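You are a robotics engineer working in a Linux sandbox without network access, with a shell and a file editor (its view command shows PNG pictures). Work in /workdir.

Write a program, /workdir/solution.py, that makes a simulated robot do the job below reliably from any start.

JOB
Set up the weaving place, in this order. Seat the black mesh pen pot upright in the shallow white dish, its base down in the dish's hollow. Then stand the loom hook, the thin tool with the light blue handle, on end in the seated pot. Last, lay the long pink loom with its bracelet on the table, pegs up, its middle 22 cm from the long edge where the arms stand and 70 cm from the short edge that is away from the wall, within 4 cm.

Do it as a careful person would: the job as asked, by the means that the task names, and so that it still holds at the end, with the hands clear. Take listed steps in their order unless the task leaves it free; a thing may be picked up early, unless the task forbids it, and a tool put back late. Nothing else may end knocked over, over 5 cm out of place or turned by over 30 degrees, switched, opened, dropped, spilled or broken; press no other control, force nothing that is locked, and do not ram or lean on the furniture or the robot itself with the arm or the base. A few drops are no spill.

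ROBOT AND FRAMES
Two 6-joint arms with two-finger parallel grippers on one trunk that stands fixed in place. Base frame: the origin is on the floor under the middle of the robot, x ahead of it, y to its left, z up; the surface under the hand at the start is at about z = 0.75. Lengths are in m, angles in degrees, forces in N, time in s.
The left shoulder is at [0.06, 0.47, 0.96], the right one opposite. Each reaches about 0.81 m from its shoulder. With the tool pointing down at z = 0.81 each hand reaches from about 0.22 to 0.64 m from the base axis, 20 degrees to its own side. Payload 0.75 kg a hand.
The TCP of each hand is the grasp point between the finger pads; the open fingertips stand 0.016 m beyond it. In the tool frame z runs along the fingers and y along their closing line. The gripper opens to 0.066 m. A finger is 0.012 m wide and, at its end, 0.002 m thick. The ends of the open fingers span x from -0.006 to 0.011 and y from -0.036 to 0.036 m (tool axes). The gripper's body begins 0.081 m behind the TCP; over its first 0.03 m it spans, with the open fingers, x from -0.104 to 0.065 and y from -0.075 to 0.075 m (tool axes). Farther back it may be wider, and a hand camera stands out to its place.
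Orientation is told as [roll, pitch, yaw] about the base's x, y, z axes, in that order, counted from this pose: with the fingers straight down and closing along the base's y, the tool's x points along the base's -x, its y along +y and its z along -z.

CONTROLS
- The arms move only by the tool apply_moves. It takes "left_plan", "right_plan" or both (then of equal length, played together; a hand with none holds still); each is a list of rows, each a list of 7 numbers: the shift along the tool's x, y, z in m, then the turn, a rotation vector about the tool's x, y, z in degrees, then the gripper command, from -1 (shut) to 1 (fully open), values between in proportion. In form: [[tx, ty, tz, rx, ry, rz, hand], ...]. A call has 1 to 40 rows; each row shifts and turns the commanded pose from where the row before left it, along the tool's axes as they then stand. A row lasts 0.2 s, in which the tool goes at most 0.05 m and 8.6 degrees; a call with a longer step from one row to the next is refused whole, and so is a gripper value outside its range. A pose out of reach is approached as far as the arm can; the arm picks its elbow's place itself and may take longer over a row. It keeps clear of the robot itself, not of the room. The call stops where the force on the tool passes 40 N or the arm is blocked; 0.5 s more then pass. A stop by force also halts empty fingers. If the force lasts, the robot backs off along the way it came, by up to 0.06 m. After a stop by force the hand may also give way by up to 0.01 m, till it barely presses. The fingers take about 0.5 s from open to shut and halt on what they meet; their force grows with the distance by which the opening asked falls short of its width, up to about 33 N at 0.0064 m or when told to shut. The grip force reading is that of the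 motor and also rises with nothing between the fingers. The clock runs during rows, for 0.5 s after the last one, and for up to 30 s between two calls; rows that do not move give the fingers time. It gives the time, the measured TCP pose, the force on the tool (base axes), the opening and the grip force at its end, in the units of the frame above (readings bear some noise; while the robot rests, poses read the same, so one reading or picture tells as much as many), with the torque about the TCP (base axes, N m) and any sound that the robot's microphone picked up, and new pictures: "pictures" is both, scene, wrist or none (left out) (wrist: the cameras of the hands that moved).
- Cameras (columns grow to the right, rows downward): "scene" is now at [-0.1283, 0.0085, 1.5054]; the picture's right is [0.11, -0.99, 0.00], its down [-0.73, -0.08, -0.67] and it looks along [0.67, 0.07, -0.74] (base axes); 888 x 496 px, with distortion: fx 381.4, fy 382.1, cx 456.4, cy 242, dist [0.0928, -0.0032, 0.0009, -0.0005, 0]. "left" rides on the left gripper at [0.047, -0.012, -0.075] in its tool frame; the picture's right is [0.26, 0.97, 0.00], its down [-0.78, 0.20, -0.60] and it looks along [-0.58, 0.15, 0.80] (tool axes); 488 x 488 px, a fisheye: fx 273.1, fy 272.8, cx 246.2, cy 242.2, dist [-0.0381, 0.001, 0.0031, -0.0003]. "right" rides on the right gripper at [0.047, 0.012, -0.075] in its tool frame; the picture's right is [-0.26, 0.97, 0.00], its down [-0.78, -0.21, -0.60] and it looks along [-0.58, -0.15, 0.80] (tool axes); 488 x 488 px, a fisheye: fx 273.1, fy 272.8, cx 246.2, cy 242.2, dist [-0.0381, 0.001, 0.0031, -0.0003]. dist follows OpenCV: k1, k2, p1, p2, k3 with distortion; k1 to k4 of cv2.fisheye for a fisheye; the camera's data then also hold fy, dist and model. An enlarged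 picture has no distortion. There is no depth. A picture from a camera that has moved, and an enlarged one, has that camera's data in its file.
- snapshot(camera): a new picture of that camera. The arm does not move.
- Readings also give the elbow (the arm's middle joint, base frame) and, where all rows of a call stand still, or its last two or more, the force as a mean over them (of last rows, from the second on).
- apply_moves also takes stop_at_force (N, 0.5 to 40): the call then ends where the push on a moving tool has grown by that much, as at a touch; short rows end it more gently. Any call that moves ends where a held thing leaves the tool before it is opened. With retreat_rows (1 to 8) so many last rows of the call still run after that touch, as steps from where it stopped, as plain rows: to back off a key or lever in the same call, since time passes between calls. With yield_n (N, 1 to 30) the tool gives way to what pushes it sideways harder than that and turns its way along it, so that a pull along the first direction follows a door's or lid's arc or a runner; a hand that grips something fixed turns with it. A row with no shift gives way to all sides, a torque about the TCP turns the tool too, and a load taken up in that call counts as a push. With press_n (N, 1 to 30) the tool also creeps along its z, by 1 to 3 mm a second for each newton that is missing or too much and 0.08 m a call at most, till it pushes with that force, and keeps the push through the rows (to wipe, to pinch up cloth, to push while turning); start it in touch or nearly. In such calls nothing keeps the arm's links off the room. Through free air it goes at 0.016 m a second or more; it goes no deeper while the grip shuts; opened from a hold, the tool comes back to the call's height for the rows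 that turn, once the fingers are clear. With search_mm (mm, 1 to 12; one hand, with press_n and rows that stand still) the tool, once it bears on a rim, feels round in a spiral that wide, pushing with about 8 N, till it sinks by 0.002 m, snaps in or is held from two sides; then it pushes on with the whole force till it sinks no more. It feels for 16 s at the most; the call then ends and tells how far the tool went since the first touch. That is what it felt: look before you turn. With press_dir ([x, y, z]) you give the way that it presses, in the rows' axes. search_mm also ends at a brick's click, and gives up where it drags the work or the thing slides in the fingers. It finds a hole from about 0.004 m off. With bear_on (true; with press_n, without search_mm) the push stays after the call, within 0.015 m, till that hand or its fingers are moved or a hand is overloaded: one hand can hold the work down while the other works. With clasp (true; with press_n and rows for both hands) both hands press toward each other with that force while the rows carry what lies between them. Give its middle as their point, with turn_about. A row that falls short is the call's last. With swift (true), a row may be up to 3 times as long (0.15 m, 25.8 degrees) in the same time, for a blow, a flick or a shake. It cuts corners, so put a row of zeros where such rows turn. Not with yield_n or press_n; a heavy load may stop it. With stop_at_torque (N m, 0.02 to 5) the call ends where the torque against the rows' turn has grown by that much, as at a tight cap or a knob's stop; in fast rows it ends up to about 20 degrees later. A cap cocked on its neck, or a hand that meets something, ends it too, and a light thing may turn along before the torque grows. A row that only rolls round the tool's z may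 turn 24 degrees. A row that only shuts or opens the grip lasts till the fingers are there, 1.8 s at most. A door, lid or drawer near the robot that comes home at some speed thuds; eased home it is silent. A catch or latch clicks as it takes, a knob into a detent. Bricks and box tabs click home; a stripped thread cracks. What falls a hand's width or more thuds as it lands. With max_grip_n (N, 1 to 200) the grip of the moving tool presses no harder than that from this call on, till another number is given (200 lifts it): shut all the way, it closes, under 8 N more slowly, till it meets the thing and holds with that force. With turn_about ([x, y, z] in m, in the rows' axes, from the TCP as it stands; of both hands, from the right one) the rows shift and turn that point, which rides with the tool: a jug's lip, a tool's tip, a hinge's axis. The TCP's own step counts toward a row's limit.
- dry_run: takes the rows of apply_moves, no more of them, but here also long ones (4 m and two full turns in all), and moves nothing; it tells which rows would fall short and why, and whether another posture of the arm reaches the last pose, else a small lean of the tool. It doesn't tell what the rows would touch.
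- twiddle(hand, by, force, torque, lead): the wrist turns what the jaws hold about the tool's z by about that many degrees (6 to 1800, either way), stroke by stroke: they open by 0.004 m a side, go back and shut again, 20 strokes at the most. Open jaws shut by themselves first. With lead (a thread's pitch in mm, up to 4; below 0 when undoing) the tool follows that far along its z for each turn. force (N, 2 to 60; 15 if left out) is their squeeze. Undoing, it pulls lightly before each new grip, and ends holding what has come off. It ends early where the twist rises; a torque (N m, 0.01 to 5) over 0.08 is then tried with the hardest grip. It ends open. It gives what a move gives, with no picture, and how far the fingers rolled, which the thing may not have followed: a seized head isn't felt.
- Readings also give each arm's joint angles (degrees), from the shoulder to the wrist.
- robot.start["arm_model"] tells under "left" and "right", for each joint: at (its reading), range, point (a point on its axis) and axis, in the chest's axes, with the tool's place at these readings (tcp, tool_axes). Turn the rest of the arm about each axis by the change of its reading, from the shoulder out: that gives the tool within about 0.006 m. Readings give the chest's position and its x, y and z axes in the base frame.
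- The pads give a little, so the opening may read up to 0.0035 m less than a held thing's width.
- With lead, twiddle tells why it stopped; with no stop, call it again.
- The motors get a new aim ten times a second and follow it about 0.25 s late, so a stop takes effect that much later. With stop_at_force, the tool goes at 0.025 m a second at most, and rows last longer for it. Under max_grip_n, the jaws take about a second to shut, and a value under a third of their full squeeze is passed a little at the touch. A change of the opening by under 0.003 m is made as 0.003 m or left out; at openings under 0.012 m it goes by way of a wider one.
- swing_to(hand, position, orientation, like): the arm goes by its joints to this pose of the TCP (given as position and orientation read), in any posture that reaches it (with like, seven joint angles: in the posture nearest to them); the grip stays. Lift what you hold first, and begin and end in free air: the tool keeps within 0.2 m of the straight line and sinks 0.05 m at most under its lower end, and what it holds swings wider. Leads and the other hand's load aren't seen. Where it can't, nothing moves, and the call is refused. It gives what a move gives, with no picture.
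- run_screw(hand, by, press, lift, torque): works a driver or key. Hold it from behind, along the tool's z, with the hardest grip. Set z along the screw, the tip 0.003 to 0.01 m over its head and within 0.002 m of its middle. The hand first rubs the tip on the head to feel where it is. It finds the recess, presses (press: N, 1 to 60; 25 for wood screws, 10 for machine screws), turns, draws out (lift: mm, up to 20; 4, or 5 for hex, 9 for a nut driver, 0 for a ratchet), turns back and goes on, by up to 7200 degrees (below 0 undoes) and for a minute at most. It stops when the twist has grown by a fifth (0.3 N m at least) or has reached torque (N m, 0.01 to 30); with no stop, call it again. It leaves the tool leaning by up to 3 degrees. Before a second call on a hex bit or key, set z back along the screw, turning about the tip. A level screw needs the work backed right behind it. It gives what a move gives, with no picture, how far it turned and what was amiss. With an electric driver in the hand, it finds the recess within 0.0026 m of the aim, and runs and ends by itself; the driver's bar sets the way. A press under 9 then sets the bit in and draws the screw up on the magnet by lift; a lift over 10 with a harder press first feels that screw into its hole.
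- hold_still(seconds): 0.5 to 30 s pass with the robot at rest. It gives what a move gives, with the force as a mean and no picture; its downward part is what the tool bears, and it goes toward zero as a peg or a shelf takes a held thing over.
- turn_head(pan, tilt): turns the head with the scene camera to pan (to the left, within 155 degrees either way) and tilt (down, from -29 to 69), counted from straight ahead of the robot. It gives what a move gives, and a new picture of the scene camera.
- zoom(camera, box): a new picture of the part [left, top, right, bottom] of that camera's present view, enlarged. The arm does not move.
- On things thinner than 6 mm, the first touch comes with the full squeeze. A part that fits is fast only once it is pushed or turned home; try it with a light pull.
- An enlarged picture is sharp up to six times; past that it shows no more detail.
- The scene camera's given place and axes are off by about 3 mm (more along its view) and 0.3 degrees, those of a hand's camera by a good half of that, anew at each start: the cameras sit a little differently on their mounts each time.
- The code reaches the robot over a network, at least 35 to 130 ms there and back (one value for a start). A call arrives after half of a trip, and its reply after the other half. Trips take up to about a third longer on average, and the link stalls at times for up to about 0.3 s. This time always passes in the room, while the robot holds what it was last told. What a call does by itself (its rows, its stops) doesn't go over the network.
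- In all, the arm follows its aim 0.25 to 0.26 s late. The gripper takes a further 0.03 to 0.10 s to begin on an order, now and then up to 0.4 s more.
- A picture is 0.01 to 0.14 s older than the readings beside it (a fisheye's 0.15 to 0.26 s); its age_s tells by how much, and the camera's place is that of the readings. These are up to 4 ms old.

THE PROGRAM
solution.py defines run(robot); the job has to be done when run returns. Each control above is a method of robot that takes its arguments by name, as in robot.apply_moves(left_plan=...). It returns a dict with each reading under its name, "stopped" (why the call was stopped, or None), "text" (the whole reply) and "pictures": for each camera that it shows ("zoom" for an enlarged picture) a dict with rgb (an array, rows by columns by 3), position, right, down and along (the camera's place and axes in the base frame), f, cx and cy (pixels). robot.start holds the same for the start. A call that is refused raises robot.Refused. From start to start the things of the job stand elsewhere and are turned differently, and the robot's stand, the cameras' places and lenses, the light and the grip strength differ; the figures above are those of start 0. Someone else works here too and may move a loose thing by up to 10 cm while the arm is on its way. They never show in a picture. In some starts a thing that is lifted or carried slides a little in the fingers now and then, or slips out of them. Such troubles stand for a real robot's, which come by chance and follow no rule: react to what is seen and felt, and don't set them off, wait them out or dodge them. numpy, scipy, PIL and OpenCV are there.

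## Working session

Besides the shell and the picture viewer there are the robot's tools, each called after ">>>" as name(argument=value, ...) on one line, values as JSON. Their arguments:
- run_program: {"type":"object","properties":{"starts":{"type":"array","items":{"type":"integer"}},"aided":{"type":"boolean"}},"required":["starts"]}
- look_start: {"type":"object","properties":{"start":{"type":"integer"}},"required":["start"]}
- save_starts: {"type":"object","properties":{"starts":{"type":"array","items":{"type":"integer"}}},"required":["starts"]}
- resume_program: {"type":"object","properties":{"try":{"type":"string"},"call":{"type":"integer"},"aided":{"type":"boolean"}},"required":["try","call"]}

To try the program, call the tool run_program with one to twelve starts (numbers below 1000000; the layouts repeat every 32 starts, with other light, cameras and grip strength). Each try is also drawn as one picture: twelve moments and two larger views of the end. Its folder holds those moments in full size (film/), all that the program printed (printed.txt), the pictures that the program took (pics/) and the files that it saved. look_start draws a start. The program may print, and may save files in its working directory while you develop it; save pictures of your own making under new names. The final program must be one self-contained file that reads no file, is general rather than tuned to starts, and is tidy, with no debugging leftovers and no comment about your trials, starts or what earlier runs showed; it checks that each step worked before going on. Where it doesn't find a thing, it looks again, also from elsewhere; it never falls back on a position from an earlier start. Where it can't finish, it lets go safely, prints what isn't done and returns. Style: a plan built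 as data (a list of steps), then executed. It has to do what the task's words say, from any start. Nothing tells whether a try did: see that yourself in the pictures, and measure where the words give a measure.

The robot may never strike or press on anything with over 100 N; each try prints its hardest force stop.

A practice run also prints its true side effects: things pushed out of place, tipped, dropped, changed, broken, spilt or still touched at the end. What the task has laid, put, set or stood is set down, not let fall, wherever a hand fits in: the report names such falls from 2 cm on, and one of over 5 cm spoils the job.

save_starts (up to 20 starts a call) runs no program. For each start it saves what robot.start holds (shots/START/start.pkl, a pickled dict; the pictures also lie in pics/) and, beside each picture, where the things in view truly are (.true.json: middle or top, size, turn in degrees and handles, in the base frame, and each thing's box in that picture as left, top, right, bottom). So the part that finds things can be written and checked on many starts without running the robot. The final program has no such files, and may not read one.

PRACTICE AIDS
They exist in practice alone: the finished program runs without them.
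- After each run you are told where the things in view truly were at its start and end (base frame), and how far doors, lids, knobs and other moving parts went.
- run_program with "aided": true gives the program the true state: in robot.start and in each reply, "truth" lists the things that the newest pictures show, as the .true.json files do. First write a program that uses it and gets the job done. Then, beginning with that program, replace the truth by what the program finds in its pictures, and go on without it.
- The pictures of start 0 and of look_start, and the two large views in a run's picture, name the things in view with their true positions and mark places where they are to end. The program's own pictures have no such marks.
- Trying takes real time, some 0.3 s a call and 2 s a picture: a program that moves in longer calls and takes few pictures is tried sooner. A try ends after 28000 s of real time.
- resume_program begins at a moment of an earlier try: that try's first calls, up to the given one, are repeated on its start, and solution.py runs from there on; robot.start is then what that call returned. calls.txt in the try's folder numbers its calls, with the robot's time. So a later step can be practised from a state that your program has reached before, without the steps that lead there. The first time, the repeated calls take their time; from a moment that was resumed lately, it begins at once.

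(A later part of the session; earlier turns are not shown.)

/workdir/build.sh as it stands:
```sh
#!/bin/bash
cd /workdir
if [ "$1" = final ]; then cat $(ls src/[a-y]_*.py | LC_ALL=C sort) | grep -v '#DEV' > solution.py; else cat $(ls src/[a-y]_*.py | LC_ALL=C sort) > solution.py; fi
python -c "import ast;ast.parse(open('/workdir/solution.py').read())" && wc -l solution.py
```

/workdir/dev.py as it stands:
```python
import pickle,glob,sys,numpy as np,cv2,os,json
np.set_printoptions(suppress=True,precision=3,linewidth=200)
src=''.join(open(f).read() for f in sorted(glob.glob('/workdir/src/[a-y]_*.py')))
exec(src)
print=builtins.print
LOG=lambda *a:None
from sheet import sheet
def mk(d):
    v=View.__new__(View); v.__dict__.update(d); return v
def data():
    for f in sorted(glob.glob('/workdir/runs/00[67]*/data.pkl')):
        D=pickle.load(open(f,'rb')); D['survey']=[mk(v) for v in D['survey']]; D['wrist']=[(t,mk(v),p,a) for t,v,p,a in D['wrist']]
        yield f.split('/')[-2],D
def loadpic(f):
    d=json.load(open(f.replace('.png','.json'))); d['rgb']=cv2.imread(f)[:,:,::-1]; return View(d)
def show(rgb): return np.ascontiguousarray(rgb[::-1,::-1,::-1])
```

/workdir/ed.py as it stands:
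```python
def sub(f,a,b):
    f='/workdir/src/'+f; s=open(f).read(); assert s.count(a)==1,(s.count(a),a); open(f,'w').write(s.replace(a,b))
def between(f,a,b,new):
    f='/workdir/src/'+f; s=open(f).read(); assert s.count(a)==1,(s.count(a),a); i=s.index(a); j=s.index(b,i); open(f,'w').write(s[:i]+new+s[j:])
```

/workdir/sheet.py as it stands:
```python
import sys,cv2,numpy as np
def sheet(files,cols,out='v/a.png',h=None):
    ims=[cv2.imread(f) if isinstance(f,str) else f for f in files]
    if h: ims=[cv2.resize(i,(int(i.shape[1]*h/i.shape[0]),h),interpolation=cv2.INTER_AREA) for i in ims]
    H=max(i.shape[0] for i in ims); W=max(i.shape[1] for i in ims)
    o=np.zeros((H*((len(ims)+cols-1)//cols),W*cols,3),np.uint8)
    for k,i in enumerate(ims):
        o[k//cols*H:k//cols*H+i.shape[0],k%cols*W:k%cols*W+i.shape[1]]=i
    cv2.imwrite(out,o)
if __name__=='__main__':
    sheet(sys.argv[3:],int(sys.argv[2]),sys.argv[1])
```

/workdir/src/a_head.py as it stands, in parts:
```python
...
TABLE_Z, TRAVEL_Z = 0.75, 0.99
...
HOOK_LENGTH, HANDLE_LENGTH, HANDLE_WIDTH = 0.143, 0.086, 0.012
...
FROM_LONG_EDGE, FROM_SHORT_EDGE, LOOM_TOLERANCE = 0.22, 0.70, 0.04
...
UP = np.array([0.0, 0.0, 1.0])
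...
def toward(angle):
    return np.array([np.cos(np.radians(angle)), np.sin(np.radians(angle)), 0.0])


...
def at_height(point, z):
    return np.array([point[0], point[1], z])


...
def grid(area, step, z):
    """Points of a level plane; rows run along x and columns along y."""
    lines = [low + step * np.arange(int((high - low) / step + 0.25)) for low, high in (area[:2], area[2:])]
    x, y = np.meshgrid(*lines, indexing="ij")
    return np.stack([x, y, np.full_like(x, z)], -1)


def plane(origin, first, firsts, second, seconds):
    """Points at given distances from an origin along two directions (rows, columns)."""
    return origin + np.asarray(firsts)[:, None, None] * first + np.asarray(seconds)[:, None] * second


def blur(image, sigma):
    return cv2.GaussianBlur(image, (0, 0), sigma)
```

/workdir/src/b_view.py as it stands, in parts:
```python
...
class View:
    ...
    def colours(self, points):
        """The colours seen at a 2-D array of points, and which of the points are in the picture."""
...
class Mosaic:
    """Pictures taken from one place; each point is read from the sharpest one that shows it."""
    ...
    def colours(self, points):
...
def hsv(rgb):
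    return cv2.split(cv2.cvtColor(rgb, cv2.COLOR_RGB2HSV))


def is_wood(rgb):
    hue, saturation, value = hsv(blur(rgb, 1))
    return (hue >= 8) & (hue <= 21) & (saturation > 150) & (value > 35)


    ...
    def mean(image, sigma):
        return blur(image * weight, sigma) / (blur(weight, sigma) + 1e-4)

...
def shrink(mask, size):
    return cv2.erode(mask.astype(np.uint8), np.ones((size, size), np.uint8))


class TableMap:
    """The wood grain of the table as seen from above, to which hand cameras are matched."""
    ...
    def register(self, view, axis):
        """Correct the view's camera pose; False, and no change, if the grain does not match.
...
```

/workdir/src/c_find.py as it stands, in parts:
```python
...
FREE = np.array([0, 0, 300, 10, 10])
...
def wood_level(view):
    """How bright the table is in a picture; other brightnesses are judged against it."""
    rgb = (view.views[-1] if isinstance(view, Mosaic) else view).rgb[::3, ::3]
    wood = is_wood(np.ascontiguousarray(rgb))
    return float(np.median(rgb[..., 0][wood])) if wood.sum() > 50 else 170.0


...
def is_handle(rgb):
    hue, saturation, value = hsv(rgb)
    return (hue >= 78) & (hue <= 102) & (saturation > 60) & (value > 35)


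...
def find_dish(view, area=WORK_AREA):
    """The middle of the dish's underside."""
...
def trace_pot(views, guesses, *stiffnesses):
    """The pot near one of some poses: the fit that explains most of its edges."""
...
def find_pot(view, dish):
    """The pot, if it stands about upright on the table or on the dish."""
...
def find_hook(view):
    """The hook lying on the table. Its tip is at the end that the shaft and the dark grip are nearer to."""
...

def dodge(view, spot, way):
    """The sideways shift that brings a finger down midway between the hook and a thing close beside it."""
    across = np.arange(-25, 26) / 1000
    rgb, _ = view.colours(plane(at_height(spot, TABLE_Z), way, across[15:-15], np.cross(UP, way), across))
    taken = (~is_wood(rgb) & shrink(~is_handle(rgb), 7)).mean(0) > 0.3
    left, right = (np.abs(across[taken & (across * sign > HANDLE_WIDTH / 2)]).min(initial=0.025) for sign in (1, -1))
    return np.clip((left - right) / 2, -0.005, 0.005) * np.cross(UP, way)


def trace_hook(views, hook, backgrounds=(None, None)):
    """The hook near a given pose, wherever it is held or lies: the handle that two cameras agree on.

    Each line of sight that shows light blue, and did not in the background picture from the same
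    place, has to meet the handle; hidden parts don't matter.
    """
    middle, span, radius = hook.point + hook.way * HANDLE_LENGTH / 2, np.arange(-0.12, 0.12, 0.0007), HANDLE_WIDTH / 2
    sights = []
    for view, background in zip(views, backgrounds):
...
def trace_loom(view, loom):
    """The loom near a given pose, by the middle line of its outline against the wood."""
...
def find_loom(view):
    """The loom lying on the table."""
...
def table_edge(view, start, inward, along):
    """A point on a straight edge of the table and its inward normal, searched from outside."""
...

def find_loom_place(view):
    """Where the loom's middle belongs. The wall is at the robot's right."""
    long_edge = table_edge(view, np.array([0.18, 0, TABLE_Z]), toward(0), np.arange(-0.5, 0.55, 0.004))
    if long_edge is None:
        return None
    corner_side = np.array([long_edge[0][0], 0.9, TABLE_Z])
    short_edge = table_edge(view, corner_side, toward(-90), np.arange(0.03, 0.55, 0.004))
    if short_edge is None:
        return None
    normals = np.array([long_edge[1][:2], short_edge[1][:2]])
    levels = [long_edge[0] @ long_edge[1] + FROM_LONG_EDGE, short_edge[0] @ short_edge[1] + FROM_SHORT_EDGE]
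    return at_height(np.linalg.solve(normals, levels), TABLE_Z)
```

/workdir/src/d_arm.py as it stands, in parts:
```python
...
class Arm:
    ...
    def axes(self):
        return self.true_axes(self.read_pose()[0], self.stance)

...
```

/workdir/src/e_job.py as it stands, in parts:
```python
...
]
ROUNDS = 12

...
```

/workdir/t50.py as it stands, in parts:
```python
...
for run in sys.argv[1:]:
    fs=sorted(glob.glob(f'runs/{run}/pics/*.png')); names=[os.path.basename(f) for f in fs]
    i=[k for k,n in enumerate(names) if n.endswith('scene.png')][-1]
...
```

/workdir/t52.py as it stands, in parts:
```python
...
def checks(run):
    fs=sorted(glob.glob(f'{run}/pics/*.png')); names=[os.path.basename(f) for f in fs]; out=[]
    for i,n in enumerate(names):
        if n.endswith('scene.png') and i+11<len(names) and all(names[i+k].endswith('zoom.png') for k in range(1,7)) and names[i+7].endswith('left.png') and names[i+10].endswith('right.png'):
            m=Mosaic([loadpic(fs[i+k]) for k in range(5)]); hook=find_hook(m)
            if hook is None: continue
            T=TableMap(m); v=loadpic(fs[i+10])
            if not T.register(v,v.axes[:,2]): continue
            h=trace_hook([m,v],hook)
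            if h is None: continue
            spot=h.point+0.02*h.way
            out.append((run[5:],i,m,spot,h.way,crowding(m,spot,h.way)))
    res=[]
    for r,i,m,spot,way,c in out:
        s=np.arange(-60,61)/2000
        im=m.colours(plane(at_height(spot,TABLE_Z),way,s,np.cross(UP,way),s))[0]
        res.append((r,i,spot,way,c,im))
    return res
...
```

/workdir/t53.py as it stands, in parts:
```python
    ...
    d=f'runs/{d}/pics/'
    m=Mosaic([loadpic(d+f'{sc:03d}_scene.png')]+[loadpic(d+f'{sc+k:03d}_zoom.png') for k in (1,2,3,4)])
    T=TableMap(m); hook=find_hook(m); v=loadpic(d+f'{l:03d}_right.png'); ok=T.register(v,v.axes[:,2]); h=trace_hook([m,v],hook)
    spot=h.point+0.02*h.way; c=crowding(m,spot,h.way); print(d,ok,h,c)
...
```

```bash
cd /workdir && cat > t54.py <<'EOF'
exec(open('dev.py').read())
import sys
top=[];bot=[]
for run in sys.argv[1:]:
    fs=sorted(glob.glob(f'runs/{run}/pics/*.png')); names=[os.path.basename(f) for f in fs]
    for i,n in enumerate(names):
        if n.endswith('scene.png') and i+10<len(names) and all(names[i+k].endswith('zoom.png') for k in range(1,7)) and names[i+7].endswith('left.png'):
            m=Mosaic([loadpic(fs[i+k]) for k in range(5)]); hook=find_hook(m)
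            if hook is None: print(run,n,'no hook'); continue
            j=i+8
            while names[j+1].endswith('right.png'): j+=1
            T=TableMap(m); v=loadpic(fs[j]); ok=T.register(v,v.axes[:,2]); h=trace_hook([m,v],hook)
            g=h or hook; spot=g.point+0.02*g.way; d=dodge(m,spot,g.way)
            print(run,n[:3],names[j][:3],ok,'survey',hook.point,hook.way,'traced',h and (h.point,h.way),'dodge',1000*d@np.cross(UP,g.way))
            s=np.arange(-120,120)/2000
            for view,L in ((m,top),(v,bot)):
                im=np.ascontiguousarray(view.colours(plane(at_height(spot,TABLE_Z+0.005),g.way,s+0.02,np.cross(UP,g.way),s))[0][...,::-1])
                for sg in (-1,1):
                    x=int(120+2000*(d@np.cross(UP,g.way)+sg*0.014)); cv2.line(im,(x,68),(x,92),(0,0,255),2)
                cv2.putText(im,run[-3:]+' '+n[:3],(3,15),0,0.5,(255,255,255),1); L.append(im)
while len(top)%5: top.append(top[0]*0); bot.append(top[0]*0)
cv2.imwrite('v/a.png',np.vstack([np.hstack(L[k:k+5]) for k in range(0,len(top),5) for L in (top,bot)]))
EOF
python t54.py 032_start346 032_start341
```

```text
032_start346 051 068 True survey [ 0.385 -0.294  0.756] [-0.101 -0.995 -0.   ] traced None dodge 0.0
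032_start346 076 093 True survey [ 0.421 -0.247  0.756] [ 0.204 -0.979 -0.   ] traced (array([ 0.419, -0.248,  0.754]), array([ 0.199, -0.98 ,  0.001])) dodge 0.0
032_start346 110 126 True survey [ 0.432 -0.243  0.756] [ 0.133 -0.991 -0.   ] traced (array([ 0.431, -0.244,  0.753]), array([ 0.121, -0.993,  0.008])) dodge -1.999869709767635
032_start346 142 157 True survey [ 0.435 -0.243  0.756] [ 0.095 -0.995  0.   ] traced (array([ 0.435, -0.244,  0.753]), array([ 0.081, -0.997,  0.008])) dodge -1.999872608008022
032_start346 171 186 True survey [ 0.436 -0.243  0.756] [ 0.082 -0.997  0.   ] traced (array([ 0.435, -0.244,  0.754]), array([ 0.072, -0.997,  0.005])) dodge -0.9999780444180891
032_start346 199 214 True survey [ 0.44  -0.243  0.756] [ 0.058 -0.998 -0.   ] traced (array([ 0.439, -0.244,  0.754]), array([ 0.042, -0.999,  0.012])) dodge -0.4999276640795441
032_start346 232 247 True survey [ 0.374 -0.453  0.756] [0.947 0.321 0.   ] traced (array([ 0.372, -0.453,  0.758]), array([ 0.946,  0.324, -0.01 ])) dodge 0.0
032_start346 264 279 False survey [ 0.39  -0.27   0.756] [0.477 0.879 0.   ] traced (array([ 0.387, -0.27 ,  0.757]), array([0.449, 0.893, 0.038])) dodge -4.99265281483318
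032_start341 051 068 True survey [ 0.323 -0.325  0.756] [-0.067 -0.998 -0.   ] traced (array([ 0.305, -0.304,  0.786]), array([-0.162, -0.983,  0.09 ])) dodge 0.0
032_start341 081 097 True survey [ 0.309 -0.271  0.756] [-0.2  -0.98 -0.  ] traced (array([ 0.307, -0.272,  0.754]), array([-0.205, -0.979, -0.002])) dodge 0.0
```

View /workdir/v/a.png

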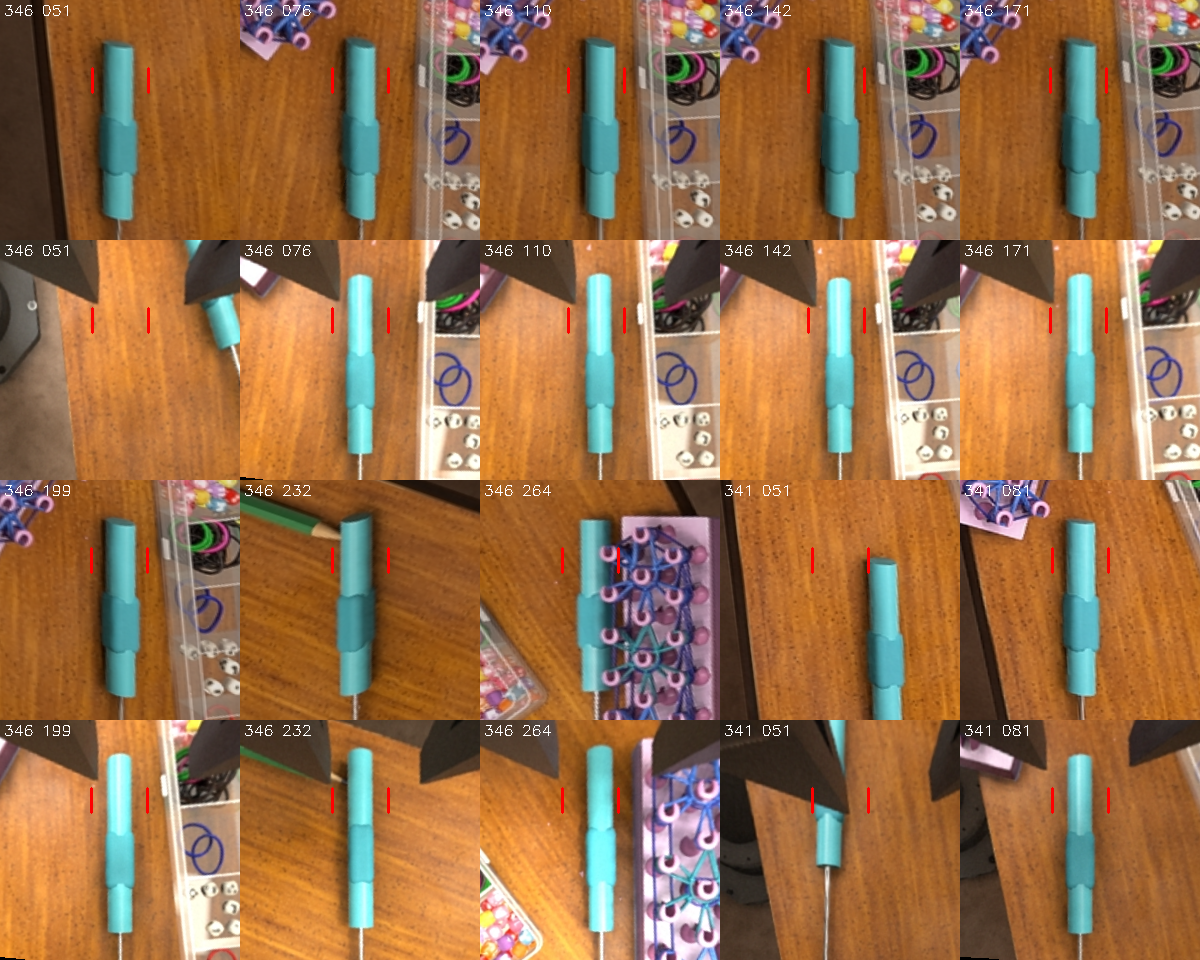

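```bash
cd /workdir && grep -n "turn_head" runs/032_start346/calls.txt | tr '\n' ';'; ./build.sh
```

```text
3:3 4.6 s turn_head;41:41 64.0 s turn_head;62:62 95.8 s turn_head;91:91 141.5 s turn_head;119:119 183.6 s turn_head;145:145 223.7 s turn_head;171:171 263.5 s turn_head;201:201 311.5 s turn_head;231:231 365.7 s turn_head;277:277 443.5 s turn_head;310:310 491.0 s turn_head;1246 solution.py
```

>>> resume_program(try="032_start346", call=90)

```text
start 346: the program ran to its end; ended at 470 s after 252 calls; force stops 0; side effects: none; picture: runs/033_start346/film.png
truly, at the start (base frame, m): pen pot middle [0.594, -0.091, 0.799], turned -50.0 degrees; dish top [0.41, 0.025, 0.758], turned -90.0 degrees; loom hook middle [0.373, -0.368, 0.756], turned -96.0 degrees; pot top [0.594, -0.091, 0.754], turned -50.0 degrees; pink peg loom middle [0.42, -0.118, 0.765], turned -27.0 degrees; craft table top [0.63, -0.19, 0.75], turned -90.0 degrees; bead dish middle [0.41, 0.025, 0.762], turned -90.0 degrees; rubber band middle [0.375, 0.102, 0.751]; rubber band middle [0.404, 0.102, 0.751]; rubber band middle [0.378, 0.124, 0.751]; rubber band middle [0.404, 0.124, 0.751]; rubber band middle [0.376, 0.147, 0.751]; rubber band middle [0.403, 0.146, 0.751]; count key middle [0.484, 0.148, 0.78], slid to -0.0 (shut 0.0, open 0.002); rubber band middle [0.378, 0.171, 0.751]; rubber band middle [0.403, 0.169, 0.751]
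truly, at the end (base frame, m): pen pot middle [0.411, 0.025, 0.814], turned -24.0 degrees; dish top [0.411, 0.025, 0.758], turned -91.0 degrees; loom hook middle [0.406, 0.02, 0.828], turned 68.0 degrees; pot top [0.413, 0.025, 0.769], turned -24.0 degrees; pink peg loom middle [0.532, -0.075, 0.775], turned -34.0 degrees; craft table top [0.63, -0.19, 0.75], turned -90.0 degrees; pencil middle [0.38, -0.53, 0.753], turned 180.0 degrees; clay pendant middle [0.438, -0.524, 0.753], turned -30.0 degrees; bead bowl middle [0.435, 0.36, 0.773], turned -90.0 degrees; clay pendant middle [0.42, -0.604, 0.753], turned -130.0 degrees; felt dauber middle [0.515, -0.49, 0.782], turned -90.0 degrees; bead scale middle [0.5, 0.535, 0.759], turned 90.0 degrees; gel pot lid middle [0.425, -0.675, 0.775], turned 90.0 degrees; pot of glazing gel middle [0.425, -0.675, 0.763], turned 90.0 degrees; blue lid middle [0.585, 0.385, 0.813], turned -90.0 degrees; rubber band middle [0.377, 0.217, 0.751]
truly, parts that move: count key slides from 0 (shut) to 2 (open) mm: -0 at the start, -0 to -0 on the way, -0 at the end; bead box lid turns from 0 (shut) to 186 (open) degrees: 186 at the start, 186 to 186 on the way, 186 at the end; ink pad lid turns from 0 (shut) to 180 (open) degrees: 180 at the start, 180 to 180 on the way, 180 at the end; clear key slides from 0 (shut) to 2 (open) mm: -0 at the start, -0 to -0 on the way, -0 at the end
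Trouble: the right arm stopped: stopped in row 6 (right hand): the held thing left the tool; the commanded pose is now the measured one
Trouble: the loom is no longer where it was
Trouble: the loom is no longer where it was
Trouble: the hand camera does not recognise the table
Trouble: the loom is no longer where it was
Trouble: the loom is no longer where it was
Trouble: the loom is no longer where it was
Trouble: the loom is no longer where it was
Trouble: the loom is no longer where it was
Trouble: the right arm stopped: stopped in row 10 (right hand): the held thing left the tool; the commanded pose is now the measured one
Trouble: the hand camera does not recognise the table
Not done: lay the loom in its place.
```

```bash
cd /workdir && grep -v "  move\|trace_pot\|dish fits\|seated?\|standing cover\|trace_hook\|ways\|from butt" runs/033_start346/log.txt | cut -c1-150 | awk '!/look/ || /False/' | head -90; ls runs/033_start346/pics | grep png | grep -v zoom | tr '\n' ' ' | sed 's/.png//g'
```

```text
Going to stand the loom hook in the pot.
   hook votes -20.944 -19.498 0.087
   dodge [-2.479 -0.322  0.   ]
   dodge [-2.479 -0.322  0.   ]
   dodge [-1.488 -0.191  0.   ]
   look right False [  8.651   8.326 -10.838] [0.644 2.724 1.785]
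   dodge [-1.98  -0.277  0.   ]
   touched -2.338 [0.47, -0.28, 4.48]
   closed 0.013 23.3
   STOP [('stopped', 'stopped in row 6 (right hand): the held thing left the tool; the commanded pose is now the measured one'), ('time', 187.0), ('ri
Trouble: the right arm stopped: stopped in row 6 (right hand): the held thing left the tool; the commanded pose is now the measured one
Going to stand the loom hook in the pot.
   hook votes -19.369 -21.458 0.084
   dodge [ 0.  0. -0.]
   dodge [ 0.  0. -0.]
   dodge [ 0.  0. -0.]
   dodge [ 0.  0. -0.]
   touched -0.52 [3.94, -3.84, 7.03]
   closed 0.011 24.2
   trace_loom 164 0 0
   laid? [ 0.424 -0.114  0.75 ] [ 0.57  -0.039  0.75 ] 62.54
Going to lay the loom in its place.
   goal [0. 0. 0.] 50.54 62.54
   trace_loom 10 0 0
Trouble: the loom is no longer where it was
   trace_loom 160 0 0
   laid? [ 0.425 -0.114  0.75 ] [ 0.572 -0.038  0.75 ] 62.643
Going to lay the loom in its place.
   goal [0. 0. 0.] 50.643 62.643
   trace_loom 9 0 0
Trouble: the loom is no longer where it was
   trace_loom 163 0 0
   laid? [ 0.425 -0.114  0.75 ] [ 0.571 -0.038  0.75 ] 62.759
Going to lay the loom in its place.
   goal [0. 0. 0.] 50.759 62.759
   look right False [ 6.204 -0.314 -2.513] [-0.463 -0.687  2.337]
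Trouble: the hand camera does not recognise the table
   trace_loom 164 0 0
   laid? [ 0.424 -0.113  0.75 ] [ 0.57  -0.039  0.75 ] 62.684
Going to lay the loom in its place.
   goal [0. 0. 0.] 50.684 62.684
   trace_loom 9 0 0
Trouble: the loom is no longer where it was
   trace_loom 162 0 0
   laid? [ 0.425 -0.114  0.75 ] [ 0.572 -0.038  0.75 ] 62.56
Going to lay the loom in its place.
   goal [0. 0. 0.] 50.56 62.56
   trace_loom 10 0 0
Trouble: the loom is no longer where it was
   trace_loom 163 0 0
   laid? [ 0.425 -0.114  0.75 ] [ 0.571 -0.038  0.75 ] 62.726
Going to lay the loom in its place.
   goal [0. 0. 0.] 50.726 62.726
   trace_loom 13 0 0
Trouble: the loom is no longer where it was
   trace_loom 164 0 0
   laid? [ 0.424 -0.113  0.75 ] [ 0.57  -0.039  0.75 ] 62.684
Going to lay the loom in its place.
   goal [0. 0. 0.] 50.684 62.684
   trace_loom 11 0 0
Trouble: the loom is no longer where it was
   trace_loom 161 0 0
   laid? [ 0.425 -0.114  0.75 ] [ 0.572 -0.038  0.75 ] 62.569
Going to lay the loom in its place.
   goal [0. 0. 0.] 50.569 62.569
   trace_loom 14 0 0
Trouble: the loom is no longer where it was
   trace_loom 162 0 0
   laid? [ 0.425 -0.114  0.75 ] [ 0.571 -0.038  0.75 ] 62.759
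Going to lay the loom in its place.
   goal [0. 0. 0.] 50.759 62.759
   trace_loom 101 0 0
   trace_loom 56 0 0
   touched -1.848 [0.11, -0.14, 5.76]
   closed 0.046 16.3
   STOP [('stopped', 'stopped in row 10 (right hand): the held thing left the tool; the commanded pose is now the measured one'), ('time', 444.1), ('r
Trouble: the right arm stopped: stopped in row 10 (right hand): the held thing left the tool; the commanded pose is now the measured one
   trace_loom 0 0 0
   laid? [ 0.539 -0.075  0.75 ] [ 0.57  -0.039  0.75 ] 57.0
Going to lay the loom in its place.
   goal [ 0. -0.  0.] 53.0 57.0
   look right False [ 6.032 -0.713 -2.24 ] [-0.119 -0.57   2.514]
Trouble: the hand camera does not recognise the table
   trace_loom 4 0 0
   laid? [ 0.542 -0.075  0.75 ] [ 0.571 -0.038  0.75 ] 57.0
Not done: lay the loom in its place.
115_scene 117_scene 125_left 128_right 131_right 133_right 153_scene 155_scene 163_right 166_left 168_left 170_left 183_right 187_right 190_right 201_scene 203_scene 211_right 213_right 218_scene 220_scene 228_right 230_right 235_scene 237_scene 245_right 248_scene 250_scene 258_right 260_right 264_scene 266_scene 274_right 276_right 280_scene 282_scene 290_right 292_right 296_scene 298_scene 306_right 308_right 312_scene 314_scene 322_right 324_right 328_scene 330_scene 338_right 340_right 342_right 356_scene 358_scene 366_right 369_scene 371_scene 
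```

```bash
cd /workdir && cat > t55.py <<'EOF'
exec(open('dev.py').read())
top=[];bot=[]
for f in ('033_start346/pics/213','033_start346/pics/245','033_start346/pics/340','033_start346/pics/366'):
    v=loadpic(f'runs/{f}_right.png'); top.append(cv2.resize(v.rgb[...,::-1],(300,300))); w=is_wood(v.rgb); im=v.rgb[...,::-1].copy(); im[w]=(0,120,0); bot.append(cv2.resize(im,(300,300)))
    print(f,v.position,v.axes[:,2],np.percentile(hsv(v.rgb)[1][w],[10,50,90]),wood_level(v))
d='runs/033_start346/pics/'
m=Mosaic([loadpic(d+'371_scene.png')]+[loadpic(d+f'{371+k:03d}_zoom.png') for k in (1,2,3,4)])
a=m.colours(np.ascontiguousarray(grid((0.33,0.73,-0.4,0.2),0.001,TABLE_Z+0.01)[::-1,::-1]))[0][...,::-1]
m=Mosaic([loadpic(d+'330_scene.png')]+[loadpic(d+f'{330+k:03d}_zoom.png') for k in (1,2,3,4)])
b=m.colours(np.ascontiguousarray(grid((0.33,0.73,-0.4,0.2),0.001,TABLE_Z+0.01)[::-1,::-1]))[0][...,::-1]
cv2.imwrite('v/a.png',np.vstack([np.hstack(top),np.hstack(bot),np.hstack([b,a])]))
EOF
python t55.py; grep -n "def is_wood" -A3 src/b_view.py
```

```text
033_start346/pics/213 [ 0.372 -0.188  0.938] [ 0.527  0.715 -0.46 ] [160. 183. 200.] 253.0
033_start346/pics/245 [ 0.317 -0.241  1.041] [ 0.528  0.711 -0.464] [163. 179. 194.] 254.0
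033_start346/pics/340 [ 0.361 -0.196  0.933] [ 0.539  0.727 -0.425] [165. 185. 201.] 252.0
033_start346/pics/366 [ 0.408 -0.202  1.04 ] [ 0.589  0.664 -0.46 ] [168. 184. 202.] 254.0
62:def is_wood(rgb):
63-    hue, saturation, value = hsv(blur(rgb, 1))
64-    return (hue >= 8) & (hue <= 21) & (saturation > 150) & (value > 35)
65-
```

View /workdir/v/a.png

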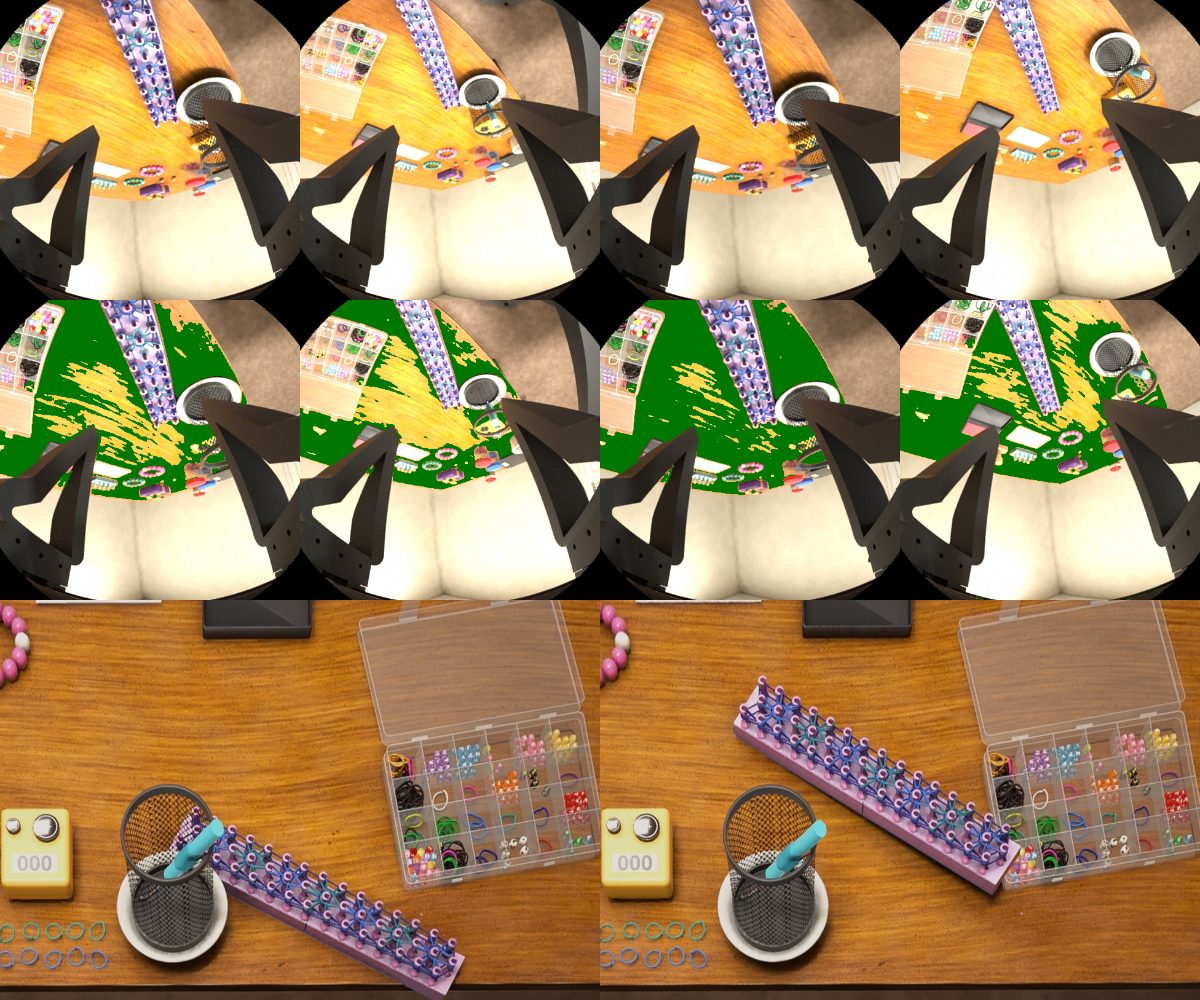

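```bash
cd /workdir && cat > t56.py <<'EOF'
exec(open('dev.py').read())
rows=[]
for run in sorted(glob.glob('runs/01[89]_*')+glob.glob('runs/02[1467]_*')+glob.glob('runs/029_*')+glob.glob('runs/03[012]_*')):
    r=[]
    for cam in ('left','right','scene'):
        fs=sorted(glob.glob(f'{run}/pics/*_{cam}.png'))[1:]; c=[];l=[]
        for f in fs[::2]:
            rgb=np.ascontiguousarray(cv2.imread(f)[::2,::2,::-1]); h,s,v=hsv(blur(rgb,1)); w=(h>=8)&(h<=30)&(s>150)&(v>35)
            c.append((v[w]>=248).mean()); l.append(np.median(v[w]))
        r+= [max(c),max(l),min(l)]
    rows.append((run[5:],*r))
A=np.array([r[1:] for r in rows]); print(len(A))
for k,cam in enumerate(('left','right','scene')):
    print(cam,'clipped share pct 50/90/97/100',np.percentile(A[:,3*k],[50,90,97,100]),'max level',np.percentile(A[:,3*k+1],[50,90,100]),'min level',np.percentile(A[:,3*k+2],[0,10,50]))
for r in sorted(rows,key=lambda r:-max(r[1],r[4],r[7]))[:8]: print(r[0],np.round(r[1::3],2))
v=loadpic('runs/033_start346/pics/245_right.png'); h,s,val=hsv(blur(v.rgb,1))
for name,box in (('yellow patch',(slice(130,220),slice(110,200))),('edge glare',(slice(30,110),slice(290,315))),('lid',(slice(170,210),slice(25,65)))):
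    print(name,[np.percentile(x[box],[2,50,98]) for x in (h,s,val)])
EOF
python t56.py
```

```text
120
left clipped share pct 50/90/97/100 [0.005 0.182 0.42  0.722] max level [193. 227. 253.] min level [110. 145. 174.]
right clipped share pct 50/90/97/100 [0.002 0.336 0.504 0.767] max level [197.5 239.  254. ] min level [ 95.  119.8 143.5]
scene clipped share pct 50/90/97/100 [0.    0.007 0.068 0.098] max level [166.  193.1 222. ] min level [128.  142.9 163.5]
032_start346 [0.18 0.77 0.  ]
031_start325 [0.72 0.43 0.  ]
031_start329 [0.   0.68 0.1 ]
032_start345 [0.   0.65 0.  ]
032_start348 [0.07 0.54 0.  ]
018_start110 [0.54 0.03 0.  ]
026_start222 [0.48 0.26 0.02]
018_start101 [0.16 0.48 0.  ]
yellow patch [array([15., 24., 28.]), array([ 21., 166., 187.]), array([ 76., 254., 255.])]
edge glare [array([13., 14., 20.]), array([ 84.,  93., 168.]), array([164., 191., 255.])]
lid [array([17., 19., 25.]), array([ 49.98, 147.5 , 207.  ]), array([249., 253., 255.])]
```

```bash
cd /workdir && python - <<'EOF'
from ed import *
sub('b_view.py','''    hue, saturation, value = hsv(blur(rgb, 1))
    return (hue >= 8) & (hue <= 21) & (saturation > 150) & (value > 35)
''','''    """Where the picture is overexposed, the wood looks yellower and paler."""
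    hue, saturation, value = hsv(blur(rgb, 1))
    glare = value > 245
    return (hue >= 8) & (hue <= np.where(glare, 31, 21)) & (saturation > np.where(glare, 110, 150)) & (value > 35)
''')
EOF
cat > t57.py <<'EOF'
exec(open('dev.py').read())
import multiprocessing as mp, copy
cv2.setNumThreads(1)
new=is_wood
def old(rgb):
    hue, saturation, value = hsv(blur(rgb, 1))
    return (hue >= 8) & (hue <= 21) & (saturation > 150) & (value > 35)
def cases(run):
    fs=sorted(glob.glob(f'{run}/pics/*.png')); names=[os.path.basename(f) for f in fs]
    for i,n in enumerate(names):
        if n.endswith('scene.png') and i+8<len(names) and all(names[i+k].endswith('zoom.png') for k in range(1,7)) and names[i+7].endswith('right.png'):
            looks=[]
            for j in range(i+7,i+10):
                if j<len(names) and names[j].endswith('right.png'): looks.append(fs[j])
                else: break
            yield fs[i:i+5],looks
def work(a):
    global is_wood
    (mf,looks),levels=a; m=Mosaic([loadpic(f) for f in mf]); is_wood=new; T=TableMap(m); loom=find_loom(m); out=[]
    for k,f in enumerate(looks):
        base=loadpic(f); h,s,val=hsv(base.rgb); w=old(base.rgb); g=np.median(base.rgb[...,1][w])
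        for lv in levels:
            r=[]
            for is_wood in (old,new):
                v=copy.deepcopy(base)
                if lv: v.rgb=np.clip(base.rgb*(lv/g),0,255).astype(np.uint8)
                ok=T.register(v,v.axes[:,2]); t=trace_loom(v,loom) if k and ok else None
                r+=[ok,(t is not None) if k else np.nan,1000*((t.point-loom.point)@np.cross(UP,loom.way)) if t else np.nan,*(1000*v.position if ok else [np.nan]*3)]
            out.append((f,lv,np.array(r,float),g))
    return out
if __name__=='__main__':
    with mp.Pool(2) as P:
        R=sum(P.map(work,[(c,[0]) for c in cases('runs/033_start346')]),[])
        A=np.array([r[2] for r in R]); print('346: n',len(A),'green level',np.round(np.median([r[3] for r in R])),'old match/trace',np.nanmean(A[:,:2],0),'new',np.nanmean(A[:,6:8],0),'offs',A[:,8][~np.isnan(A[:,8])].round(1))
        R=sum(P.map(work,[(c,[0,165,185,205]) for run in sorted(glob.glob('runs/029_*')) for c in list(cases(run))[:1]]),[])
    ref={r[0]:r[2] for r in R if r[1]==0}
    for lv in (0,165,185,205):
        A=np.array([r[2] for r in R if r[1]==lv]); B=np.array([ref[r[0]] for r in R if r[1]==lv])
        print(lv,len(A),'old',np.nanmean(A[:,:2],0),'new',np.nanmean(A[:,6:8],0),'max pose dev mm',np.nanmax(np.abs(A[:,9:]-B[:,3:6])).round(1),'max loom dev',np.nanmax(np.abs(A[:,8]-B[:,2])).round(1))
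EOF
time python t57.py
```

```text
346: n 20 green level 174.0 old match/trace [0.9   0.222] new [1. 1.] offs [ 0.5  0.5  0.5  0.5  0.5  0.5  0.5  0.  -0.5]
0 36 old [1. 1.] new [1. 1.] max pose dev mm 0.2 max loom dev 0.0
165 36 old [1. 1.] new [1. 1.] max pose dev mm 0.3 max loom dev 0.6
185 36 old [1.    0.625] new [1. 1.] max pose dev mm 0.3 max loom dev 1.3
205 36 old [0.694 0.083] new [1. 1.] max pose dev mm 0.3 max loom dev 1.7
real	1m49.662s
user	3m24.219s
sys	0m2.726s
```

```bash
cd /workdir && cat > t58.py <<'EOF'
exec(open('dev.py').read())
import multiprocessing as mp, copy
cv2.setNumThreads(1)
def scaled(v,k):
    v=copy.deepcopy(v); v.rgb=np.clip(v.rgb*float(k),0,255).astype(np.uint8); return v
def green(v): return np.median(v.rgb[...,1][is_wood(v.rgb)])
def dev(a,b): return np.inf if a is None else 1000*np.linalg.norm(np.ravel(a[0] if isinstance(a,tuple) else a)-np.ravel(b[0] if isinstance(b,tuple) else b))
def work(run):
    fs=sorted(glob.glob(f'{run}/pics/*.png')); names=[os.path.basename(f) for f in fs]; sc=[i for i,n in enumerate(names) if n.endswith('scene.png') and i+1<len(names) and names[i+1].endswith('zoom.png')]
    out={}
    def add(k,x): out.setdefault(k,[]).append(x)
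    i=sc[0]; vs=[loadpic(f) for f in fs[i:i+5]]; m=Mosaic(vs); T=TableMap(m); dish=find_dish(m); pot=find_pot(m,dish); hook=find_hook(m); loom=find_loom(m); goal=find_loom_place(m)
    g=np.median([green(v) for v in vs[1:]]); add('head green',g)
    for lv in (55,135,155):
        M=Mosaic([scaled(v,lv/g) for v in vs]); add(f'head {lv} dish',dev(find_dish(M),dish)); add(f'head {lv} pot',dev(find_pot(M,dish),pot)); add(f'head {lv} hook',dev(find_hook(M),hook)); add(f'head {lv} loom',dev(find_loom(M),loom)); add(f'head {lv} goal',dev(find_loom_place(M),goal))
    v=loadpic(fs[i+9]); z=loadpic(fs[i+10]); T.register(v,v.axes[:,2]); ref=trace_pot([z,v],[pot],FREE)
    if ref:
        for lv in (45,175,200): add(f'hand {lv} pot',dev(trace_pot([z,scaled(v,lv/green(v))],[pot],FREE),ref))
    i=sc[1]; m=Mosaic([loadpic(f) for f in fs[i:i+5]]); T=TableMap(m); hook=find_hook(m)
    if names[i+10].endswith('right.png'):
        v=loadpic(fs[i+10]); T.register(v,v.axes[:,2]); ref=trace_hook([m,v],hook)
        if ref:
            for lv in (45,175,200):
                w=scaled(loadpic(fs[i+10]),lv/green(v)); ok=T.register(w,w.axes[:,2]); add(f'hand {lv} hook',dev(trace_hook([m,w],hook) if ok else None,ref))
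    return out
if __name__=='__main__':
    with mp.Pool(2) as P: R=P.map(work,sorted(glob.glob('runs/029_*')))
    for k in sorted(set().union(*R)):
        x=np.array(sum((r.get(k,[]) for r in R),[])); print(k,len(x),'lost',np.isinf(x).sum(),'max',x[np.isfinite(x)].max(initial=0).round(1),end=' | ')
EOF
time python t58.py
```

```text
hand 175 hook 11 lost 0 max 2.0 | hand 175 pot 12 lost 0 max 1.2 | hand 200 hook 11 lost 0 max 2.9 | hand 200 pot 12 lost 0 max 1.5 | hand 45 hook 11 lost 0 max 0.3 | hand 45 pot 12 lost 0 max 0.3 | head 135 dish 12 lost 0 max 0.2 | head 135 goal 12 lost 0 max 1.1 | head 135 hook 12 lost 0 max 0.5 | head 135 loom 12 lost 0 max 4.1 | head 135 pot 12 lost 0 max 0.5 | head 155 dish 12 lost 0 max 0.2 | head 155 goal 12 lost 0 max 0.7 | head 155 hook 12 lost 0 max 0.5 | head 155 loom 12 lost 0 max 4.1 | head 155 pot 12 lost 0 max 1.6 | head 55 dish 12 lost 0 max 0.0 | head 55 goal 12 lost 0 max 0.8 | head 55 hook 12 lost 0 max 0.9 | head 55 loom 12 lost 0 max 4.1 | head 55 pot 12 lost 0 max 2.9 | head green 12 lost 0 max 140.5 | 
real	2m42.307s
user	5m3.282s
sys	0m7.890s
```

```bash
cd /workdir && python - <<'EOF'
from ed import *
between('c_find.py','def dodge(view, spot, way):','def trace_hook(','''def dodge(view, spot, way):
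    """The sideways shift that keeps the fingers off a thing close beside the hook, and still off the hook."""
    across, edge = np.arange(-28, 29) / 1000, long_edge(view)
    points = plane(at_height(spot, TABLE_Z), way, across[18:-18], np.cross(UP, way), across)
    rgb, _ = view.colours(points)
    on_table = edge is None or (points - edge[0]) @ edge[1] > 0.003
    taken = (on_table & ~is_wood(rgb) & shrink(~is_handle(rgb), 7)).mean(0) > 0.3
    left, right = (np.abs(across[taken & (across * sign > HANDLE_WIDTH / 2)]).min(initial=0.028) for sign in (1, -1))
    return np.clip(left - right, -0.005, 0.005) * np.cross(UP, way)


''')
between('c_find.py','def find_loom_place(view):','    return at_height(np.linalg.solve','''def long_edge(view):
    """The edge of the table where the arms stand."""
    return table_edge(view, np.array([0.18, 0, TABLE_Z]), toward(0), np.arange(-0.5, 0.55, 0.004))


def find_loom_place(view):
    """Where the loom's middle belongs. The wall is at the robot's right."""
    front = long_edge(view)
    if front is None:
        return None
    end = table_edge(view, np.array([front[0][0], 0.9, TABLE_Z]), toward(-90), np.arange(0.03, 0.55, 0.004))
    if end is None:
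        return None
    normals = np.array([front[1][:2], end[1][:2]])
    levels = [front[0] @ front[1] + FROM_LONG_EDGE, end[0] @ end[1] + FROM_SHORT_EDGE]
''')
sub('e_job.py','ROUNDS = 12','ROUNDS = 20')
EOF
./build.sh && python t54.py 032_start346 030_start320 031_start384 031_start324 031_start328 032_start348 | awk '{print $1,$2,$4,"dodge",$NF}' | cut -c1-50 | tr '\n' ';'; python - <<'EOF'
exec(open('dev.py').read())
import time
d='runs/032_start346/pics/'; m=Mosaic([loadpic(d+'110_scene.png')]+[loadpic(d+f'{110+k:03d}_zoom.png') for k in (1,2,3,4)])
t=time.time(); long_edge(m); print('\n',time.time()-t, find_loom_place(m))
EOF
grep -n "turn_head" runs/033_start346/calls.txt | tail -3; tail -12 runs/033_start346/calls.txt | tr '\n' ';'
```

```text
1254 solution.py
032_start346 051 True dodge 0.0;032_start346 076 True dodge 0.0;032_start346 110 True dodge -4.999263826849878;032_start346 142 True dodge -4.999866542394286;032_start346 171 True dodge -3.999966100531327;032_start346 199 True dodge -4.999609162760053;032_start346 232 True dodge 0.0;032_start346 264 False dodge -4.99265281483318;030_start320 051 True dodge 0.0;030_start320 079 True dodge 0.0;031_start384 051 True dodge 0.0;031_start324 051 True dodge 0.0;031_start328 052 True dodge 0.0;032_start348 051 True dodge 0.0;
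 0.1102457046508789 [ 0.571 -0.038  0.75 ]
294:294 414.8 s turn_head
321:321 452.8 s turn_head
334:334 466.2 s turn_head
331 461.8 s apply_moves;332 463.3 s swing_to;333 464.9 s swing_to;334 466.2 s turn_head;335 467.4 s hold_still;336 467.5 s snapshot;337 467.6 s zoom;338 467.8 s zoom;339 467.9 s zoom;340 468.1 s zoom;341 469.3 s zoom;342 469.6 s zoom;
```

>>> resume_program(try="033_start346", call=320)

```text
start 346: the program ran to its end; ended at 1320 s after 539 calls; force stops 0; side effects: none; picture: runs/034_start346/film.png
truly, at the start (base frame, m): pen pot middle [0.594, -0.091, 0.799], turned -50.0 degrees; dish top [0.41, 0.025, 0.758], turned -90.0 degrees; loom hook middle [0.373, -0.368, 0.756], turned -96.0 degrees; pot top [0.594, -0.091, 0.754], turned -50.0 degrees; pink peg loom middle [0.42, -0.118, 0.765], turned -27.0 degrees; craft table top [0.63, -0.19, 0.75], turned -90.0 degrees; bead dish middle [0.41, 0.025, 0.762], turned -90.0 degrees; rubber band middle [0.375, 0.102, 0.751]; rubber band middle [0.404, 0.102, 0.751]; rubber band middle [0.378, 0.124, 0.751]; rubber band middle [0.404, 0.124, 0.751]; rubber band middle [0.376, 0.147, 0.751]; rubber band middle [0.403, 0.146, 0.751]; count key middle [0.484, 0.148, 0.78], slid to -0.0 (shut 0.0, open 0.002); rubber band middle [0.378, 0.171, 0.751]; rubber band middle [0.403, 0.169, 0.751]
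truly, at the end (base frame, m): pen pot middle [0.411, 0.025, 0.814], turned -24.0 degrees; dish top [0.411, 0.025, 0.758], turned -91.0 degrees; loom hook middle [0.625, -0.029, 0.769], turned 100.0 degrees; pot top [0.413, 0.025, 0.769], turned -24.0 degrees; pink peg loom middle [0.561, -0.032, 0.765], turned -40.0 degrees; craft table top [0.63, -0.19, 0.75], turned -90.0 degrees; pencil middle [0.38, -0.53, 0.753], turned 180.0 degrees; clay pendant middle [0.438, -0.524, 0.753], turned -30.0 degrees; bead bowl middle [0.435, 0.36, 0.773], turned -90.0 degrees; clay pendant middle [0.42, -0.604, 0.753], turned -130.0 degrees; felt dauber middle [0.515, -0.49, 0.782], turned -90.0 degrees; bead scale middle [0.5, 0.535, 0.759], turned 90.0 degrees; gel pot lid middle [0.425, -0.675, 0.775], turned 90.0 degrees; pot of glazing gel middle [0.425, -0.675, 0.763], turned 90.0 degrees; blue lid middle [0.585, 0.385, 0.813], turned -90.0 degrees; rubber band middle [0.377, 0.217, 0.751]
truly, parts that move: count key slides from 0 (shut) to 2 (open) mm: -0 at the start, -0 to -0 on the way, -0 at the end; clear key slides from 0 (shut) to 2 (open) mm: -0 at the start, -0 to -0 on the way, -0 at the end; ink pad lid turns from 0 (shut) to 180 (open) degrees: 180 at the start, 180 to 180 on the way, 180 at the end
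Trouble: the fingers missed the hook
Trouble: the fingers missed the hook
Trouble: the fingers missed the hook
Trouble: the fingers missed the hook
Trouble: the fingers missed the hook
Trouble: the fingers missed the hook
Trouble: the fingers missed the hook
Trouble: the fingers missed the hook
Trouble: the fingers missed the hook
Trouble: the fingers missed the hook
Trouble: the fingers missed the hook
Trouble: the fingers missed the hook
Trouble: the fingers missed the hook
Trouble: the fingers missed the hook
Trouble: the fingers missed the hook
Trouble: the fingers missed the hook
Trouble: the fingers missed the hook
Trouble: the fingers missed the hook
Trouble: the fingers missed the hook
Trouble: the fingers missed the hook
Not done: stand the loom hook in the pot.
Not done: lay the loom in its place.
```

>>> resume_program(try="032_start346", call=118)

```text
start 346: the program ran to its end; ended at 309 s after 90 calls; force stops 0; side effects: none; picture: runs/035_start346/film.png
truly, at the start (base frame, m): pen pot middle [0.594, -0.091, 0.799], turned -50.0 degrees; dish top [0.41, 0.025, 0.758], turned -90.0 degrees; loom hook middle [0.373, -0.368, 0.756], turned -96.0 degrees; pot top [0.594, -0.091, 0.754], turned -50.0 degrees; pink peg loom middle [0.42, -0.118, 0.765], turned -27.0 degrees; craft table top [0.63, -0.19, 0.75], turned -90.0 degrees; bead dish middle [0.41, 0.025, 0.762], turned -90.0 degrees; rubber band middle [0.375, 0.102, 0.751]; rubber band middle [0.404, 0.102, 0.751]; rubber band middle [0.378, 0.124, 0.751]; rubber band middle [0.404, 0.124, 0.751]; rubber band middle [0.376, 0.147, 0.751]; rubber band middle [0.403, 0.146, 0.751]; count key middle [0.484, 0.148, 0.78], slid to -0.0 (shut 0.0, open 0.002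); rubber band middle [0.378, 0.171, 0.751]; rubber band middle [0.403, 0.169, 0.751]
truly, at the end (base frame, m): pen pot middle [0.411, 0.025, 0.814], turned -23.0 degrees; dish top [0.411, 0.025, 0.758], turned -90.0 degrees; loom hook middle [0.411, 0.031, 0.828], turned -62.0 degrees; pot top [0.413, 0.025, 0.769], turned -23.0 degrees; pink peg loom middle [0.57, -0.042, 0.765], turned -39.0 degrees; craft table top [0.63, -0.19, 0.75], turned -90.0 degrees; pencil middle [0.38, -0.53, 0.753], turned 180.0 degrees; clay pendant middle [0.438, -0.524, 0.753], turned -30.0 degrees; bead bowl middle [0.435, 0.36, 0.773], turned -90.0 degrees; clay pendant middle [0.42, -0.604, 0.753], turned -130.0 degrees; felt dauber middle [0.515, -0.49, 0.782], turned -90.0 degrees; bead scale middle [0.5, 0.535, 0.759], turned 90.0 degrees; gel pot lid middle [0.425, -0.675, 0.775], turned 90.0 degrees; pot of glazing gel middle [0.425, -0.675, 0.763], turned 90.0 degrees; blue lid middle [0.585, 0.385, 0.813], turned -90.0 degrees; rubber band middle [0.377, 0.217, 0.751]
truly, parts that move: count key slides from 0 (shut) to 2 (open) mm: -0 at the start, -0 to -0 on the way, -0 at the end; clear key slides from 0 (shut) to 2 (open) mm: -0 at the start, -0 to -0 on the way, -0 at the end
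```

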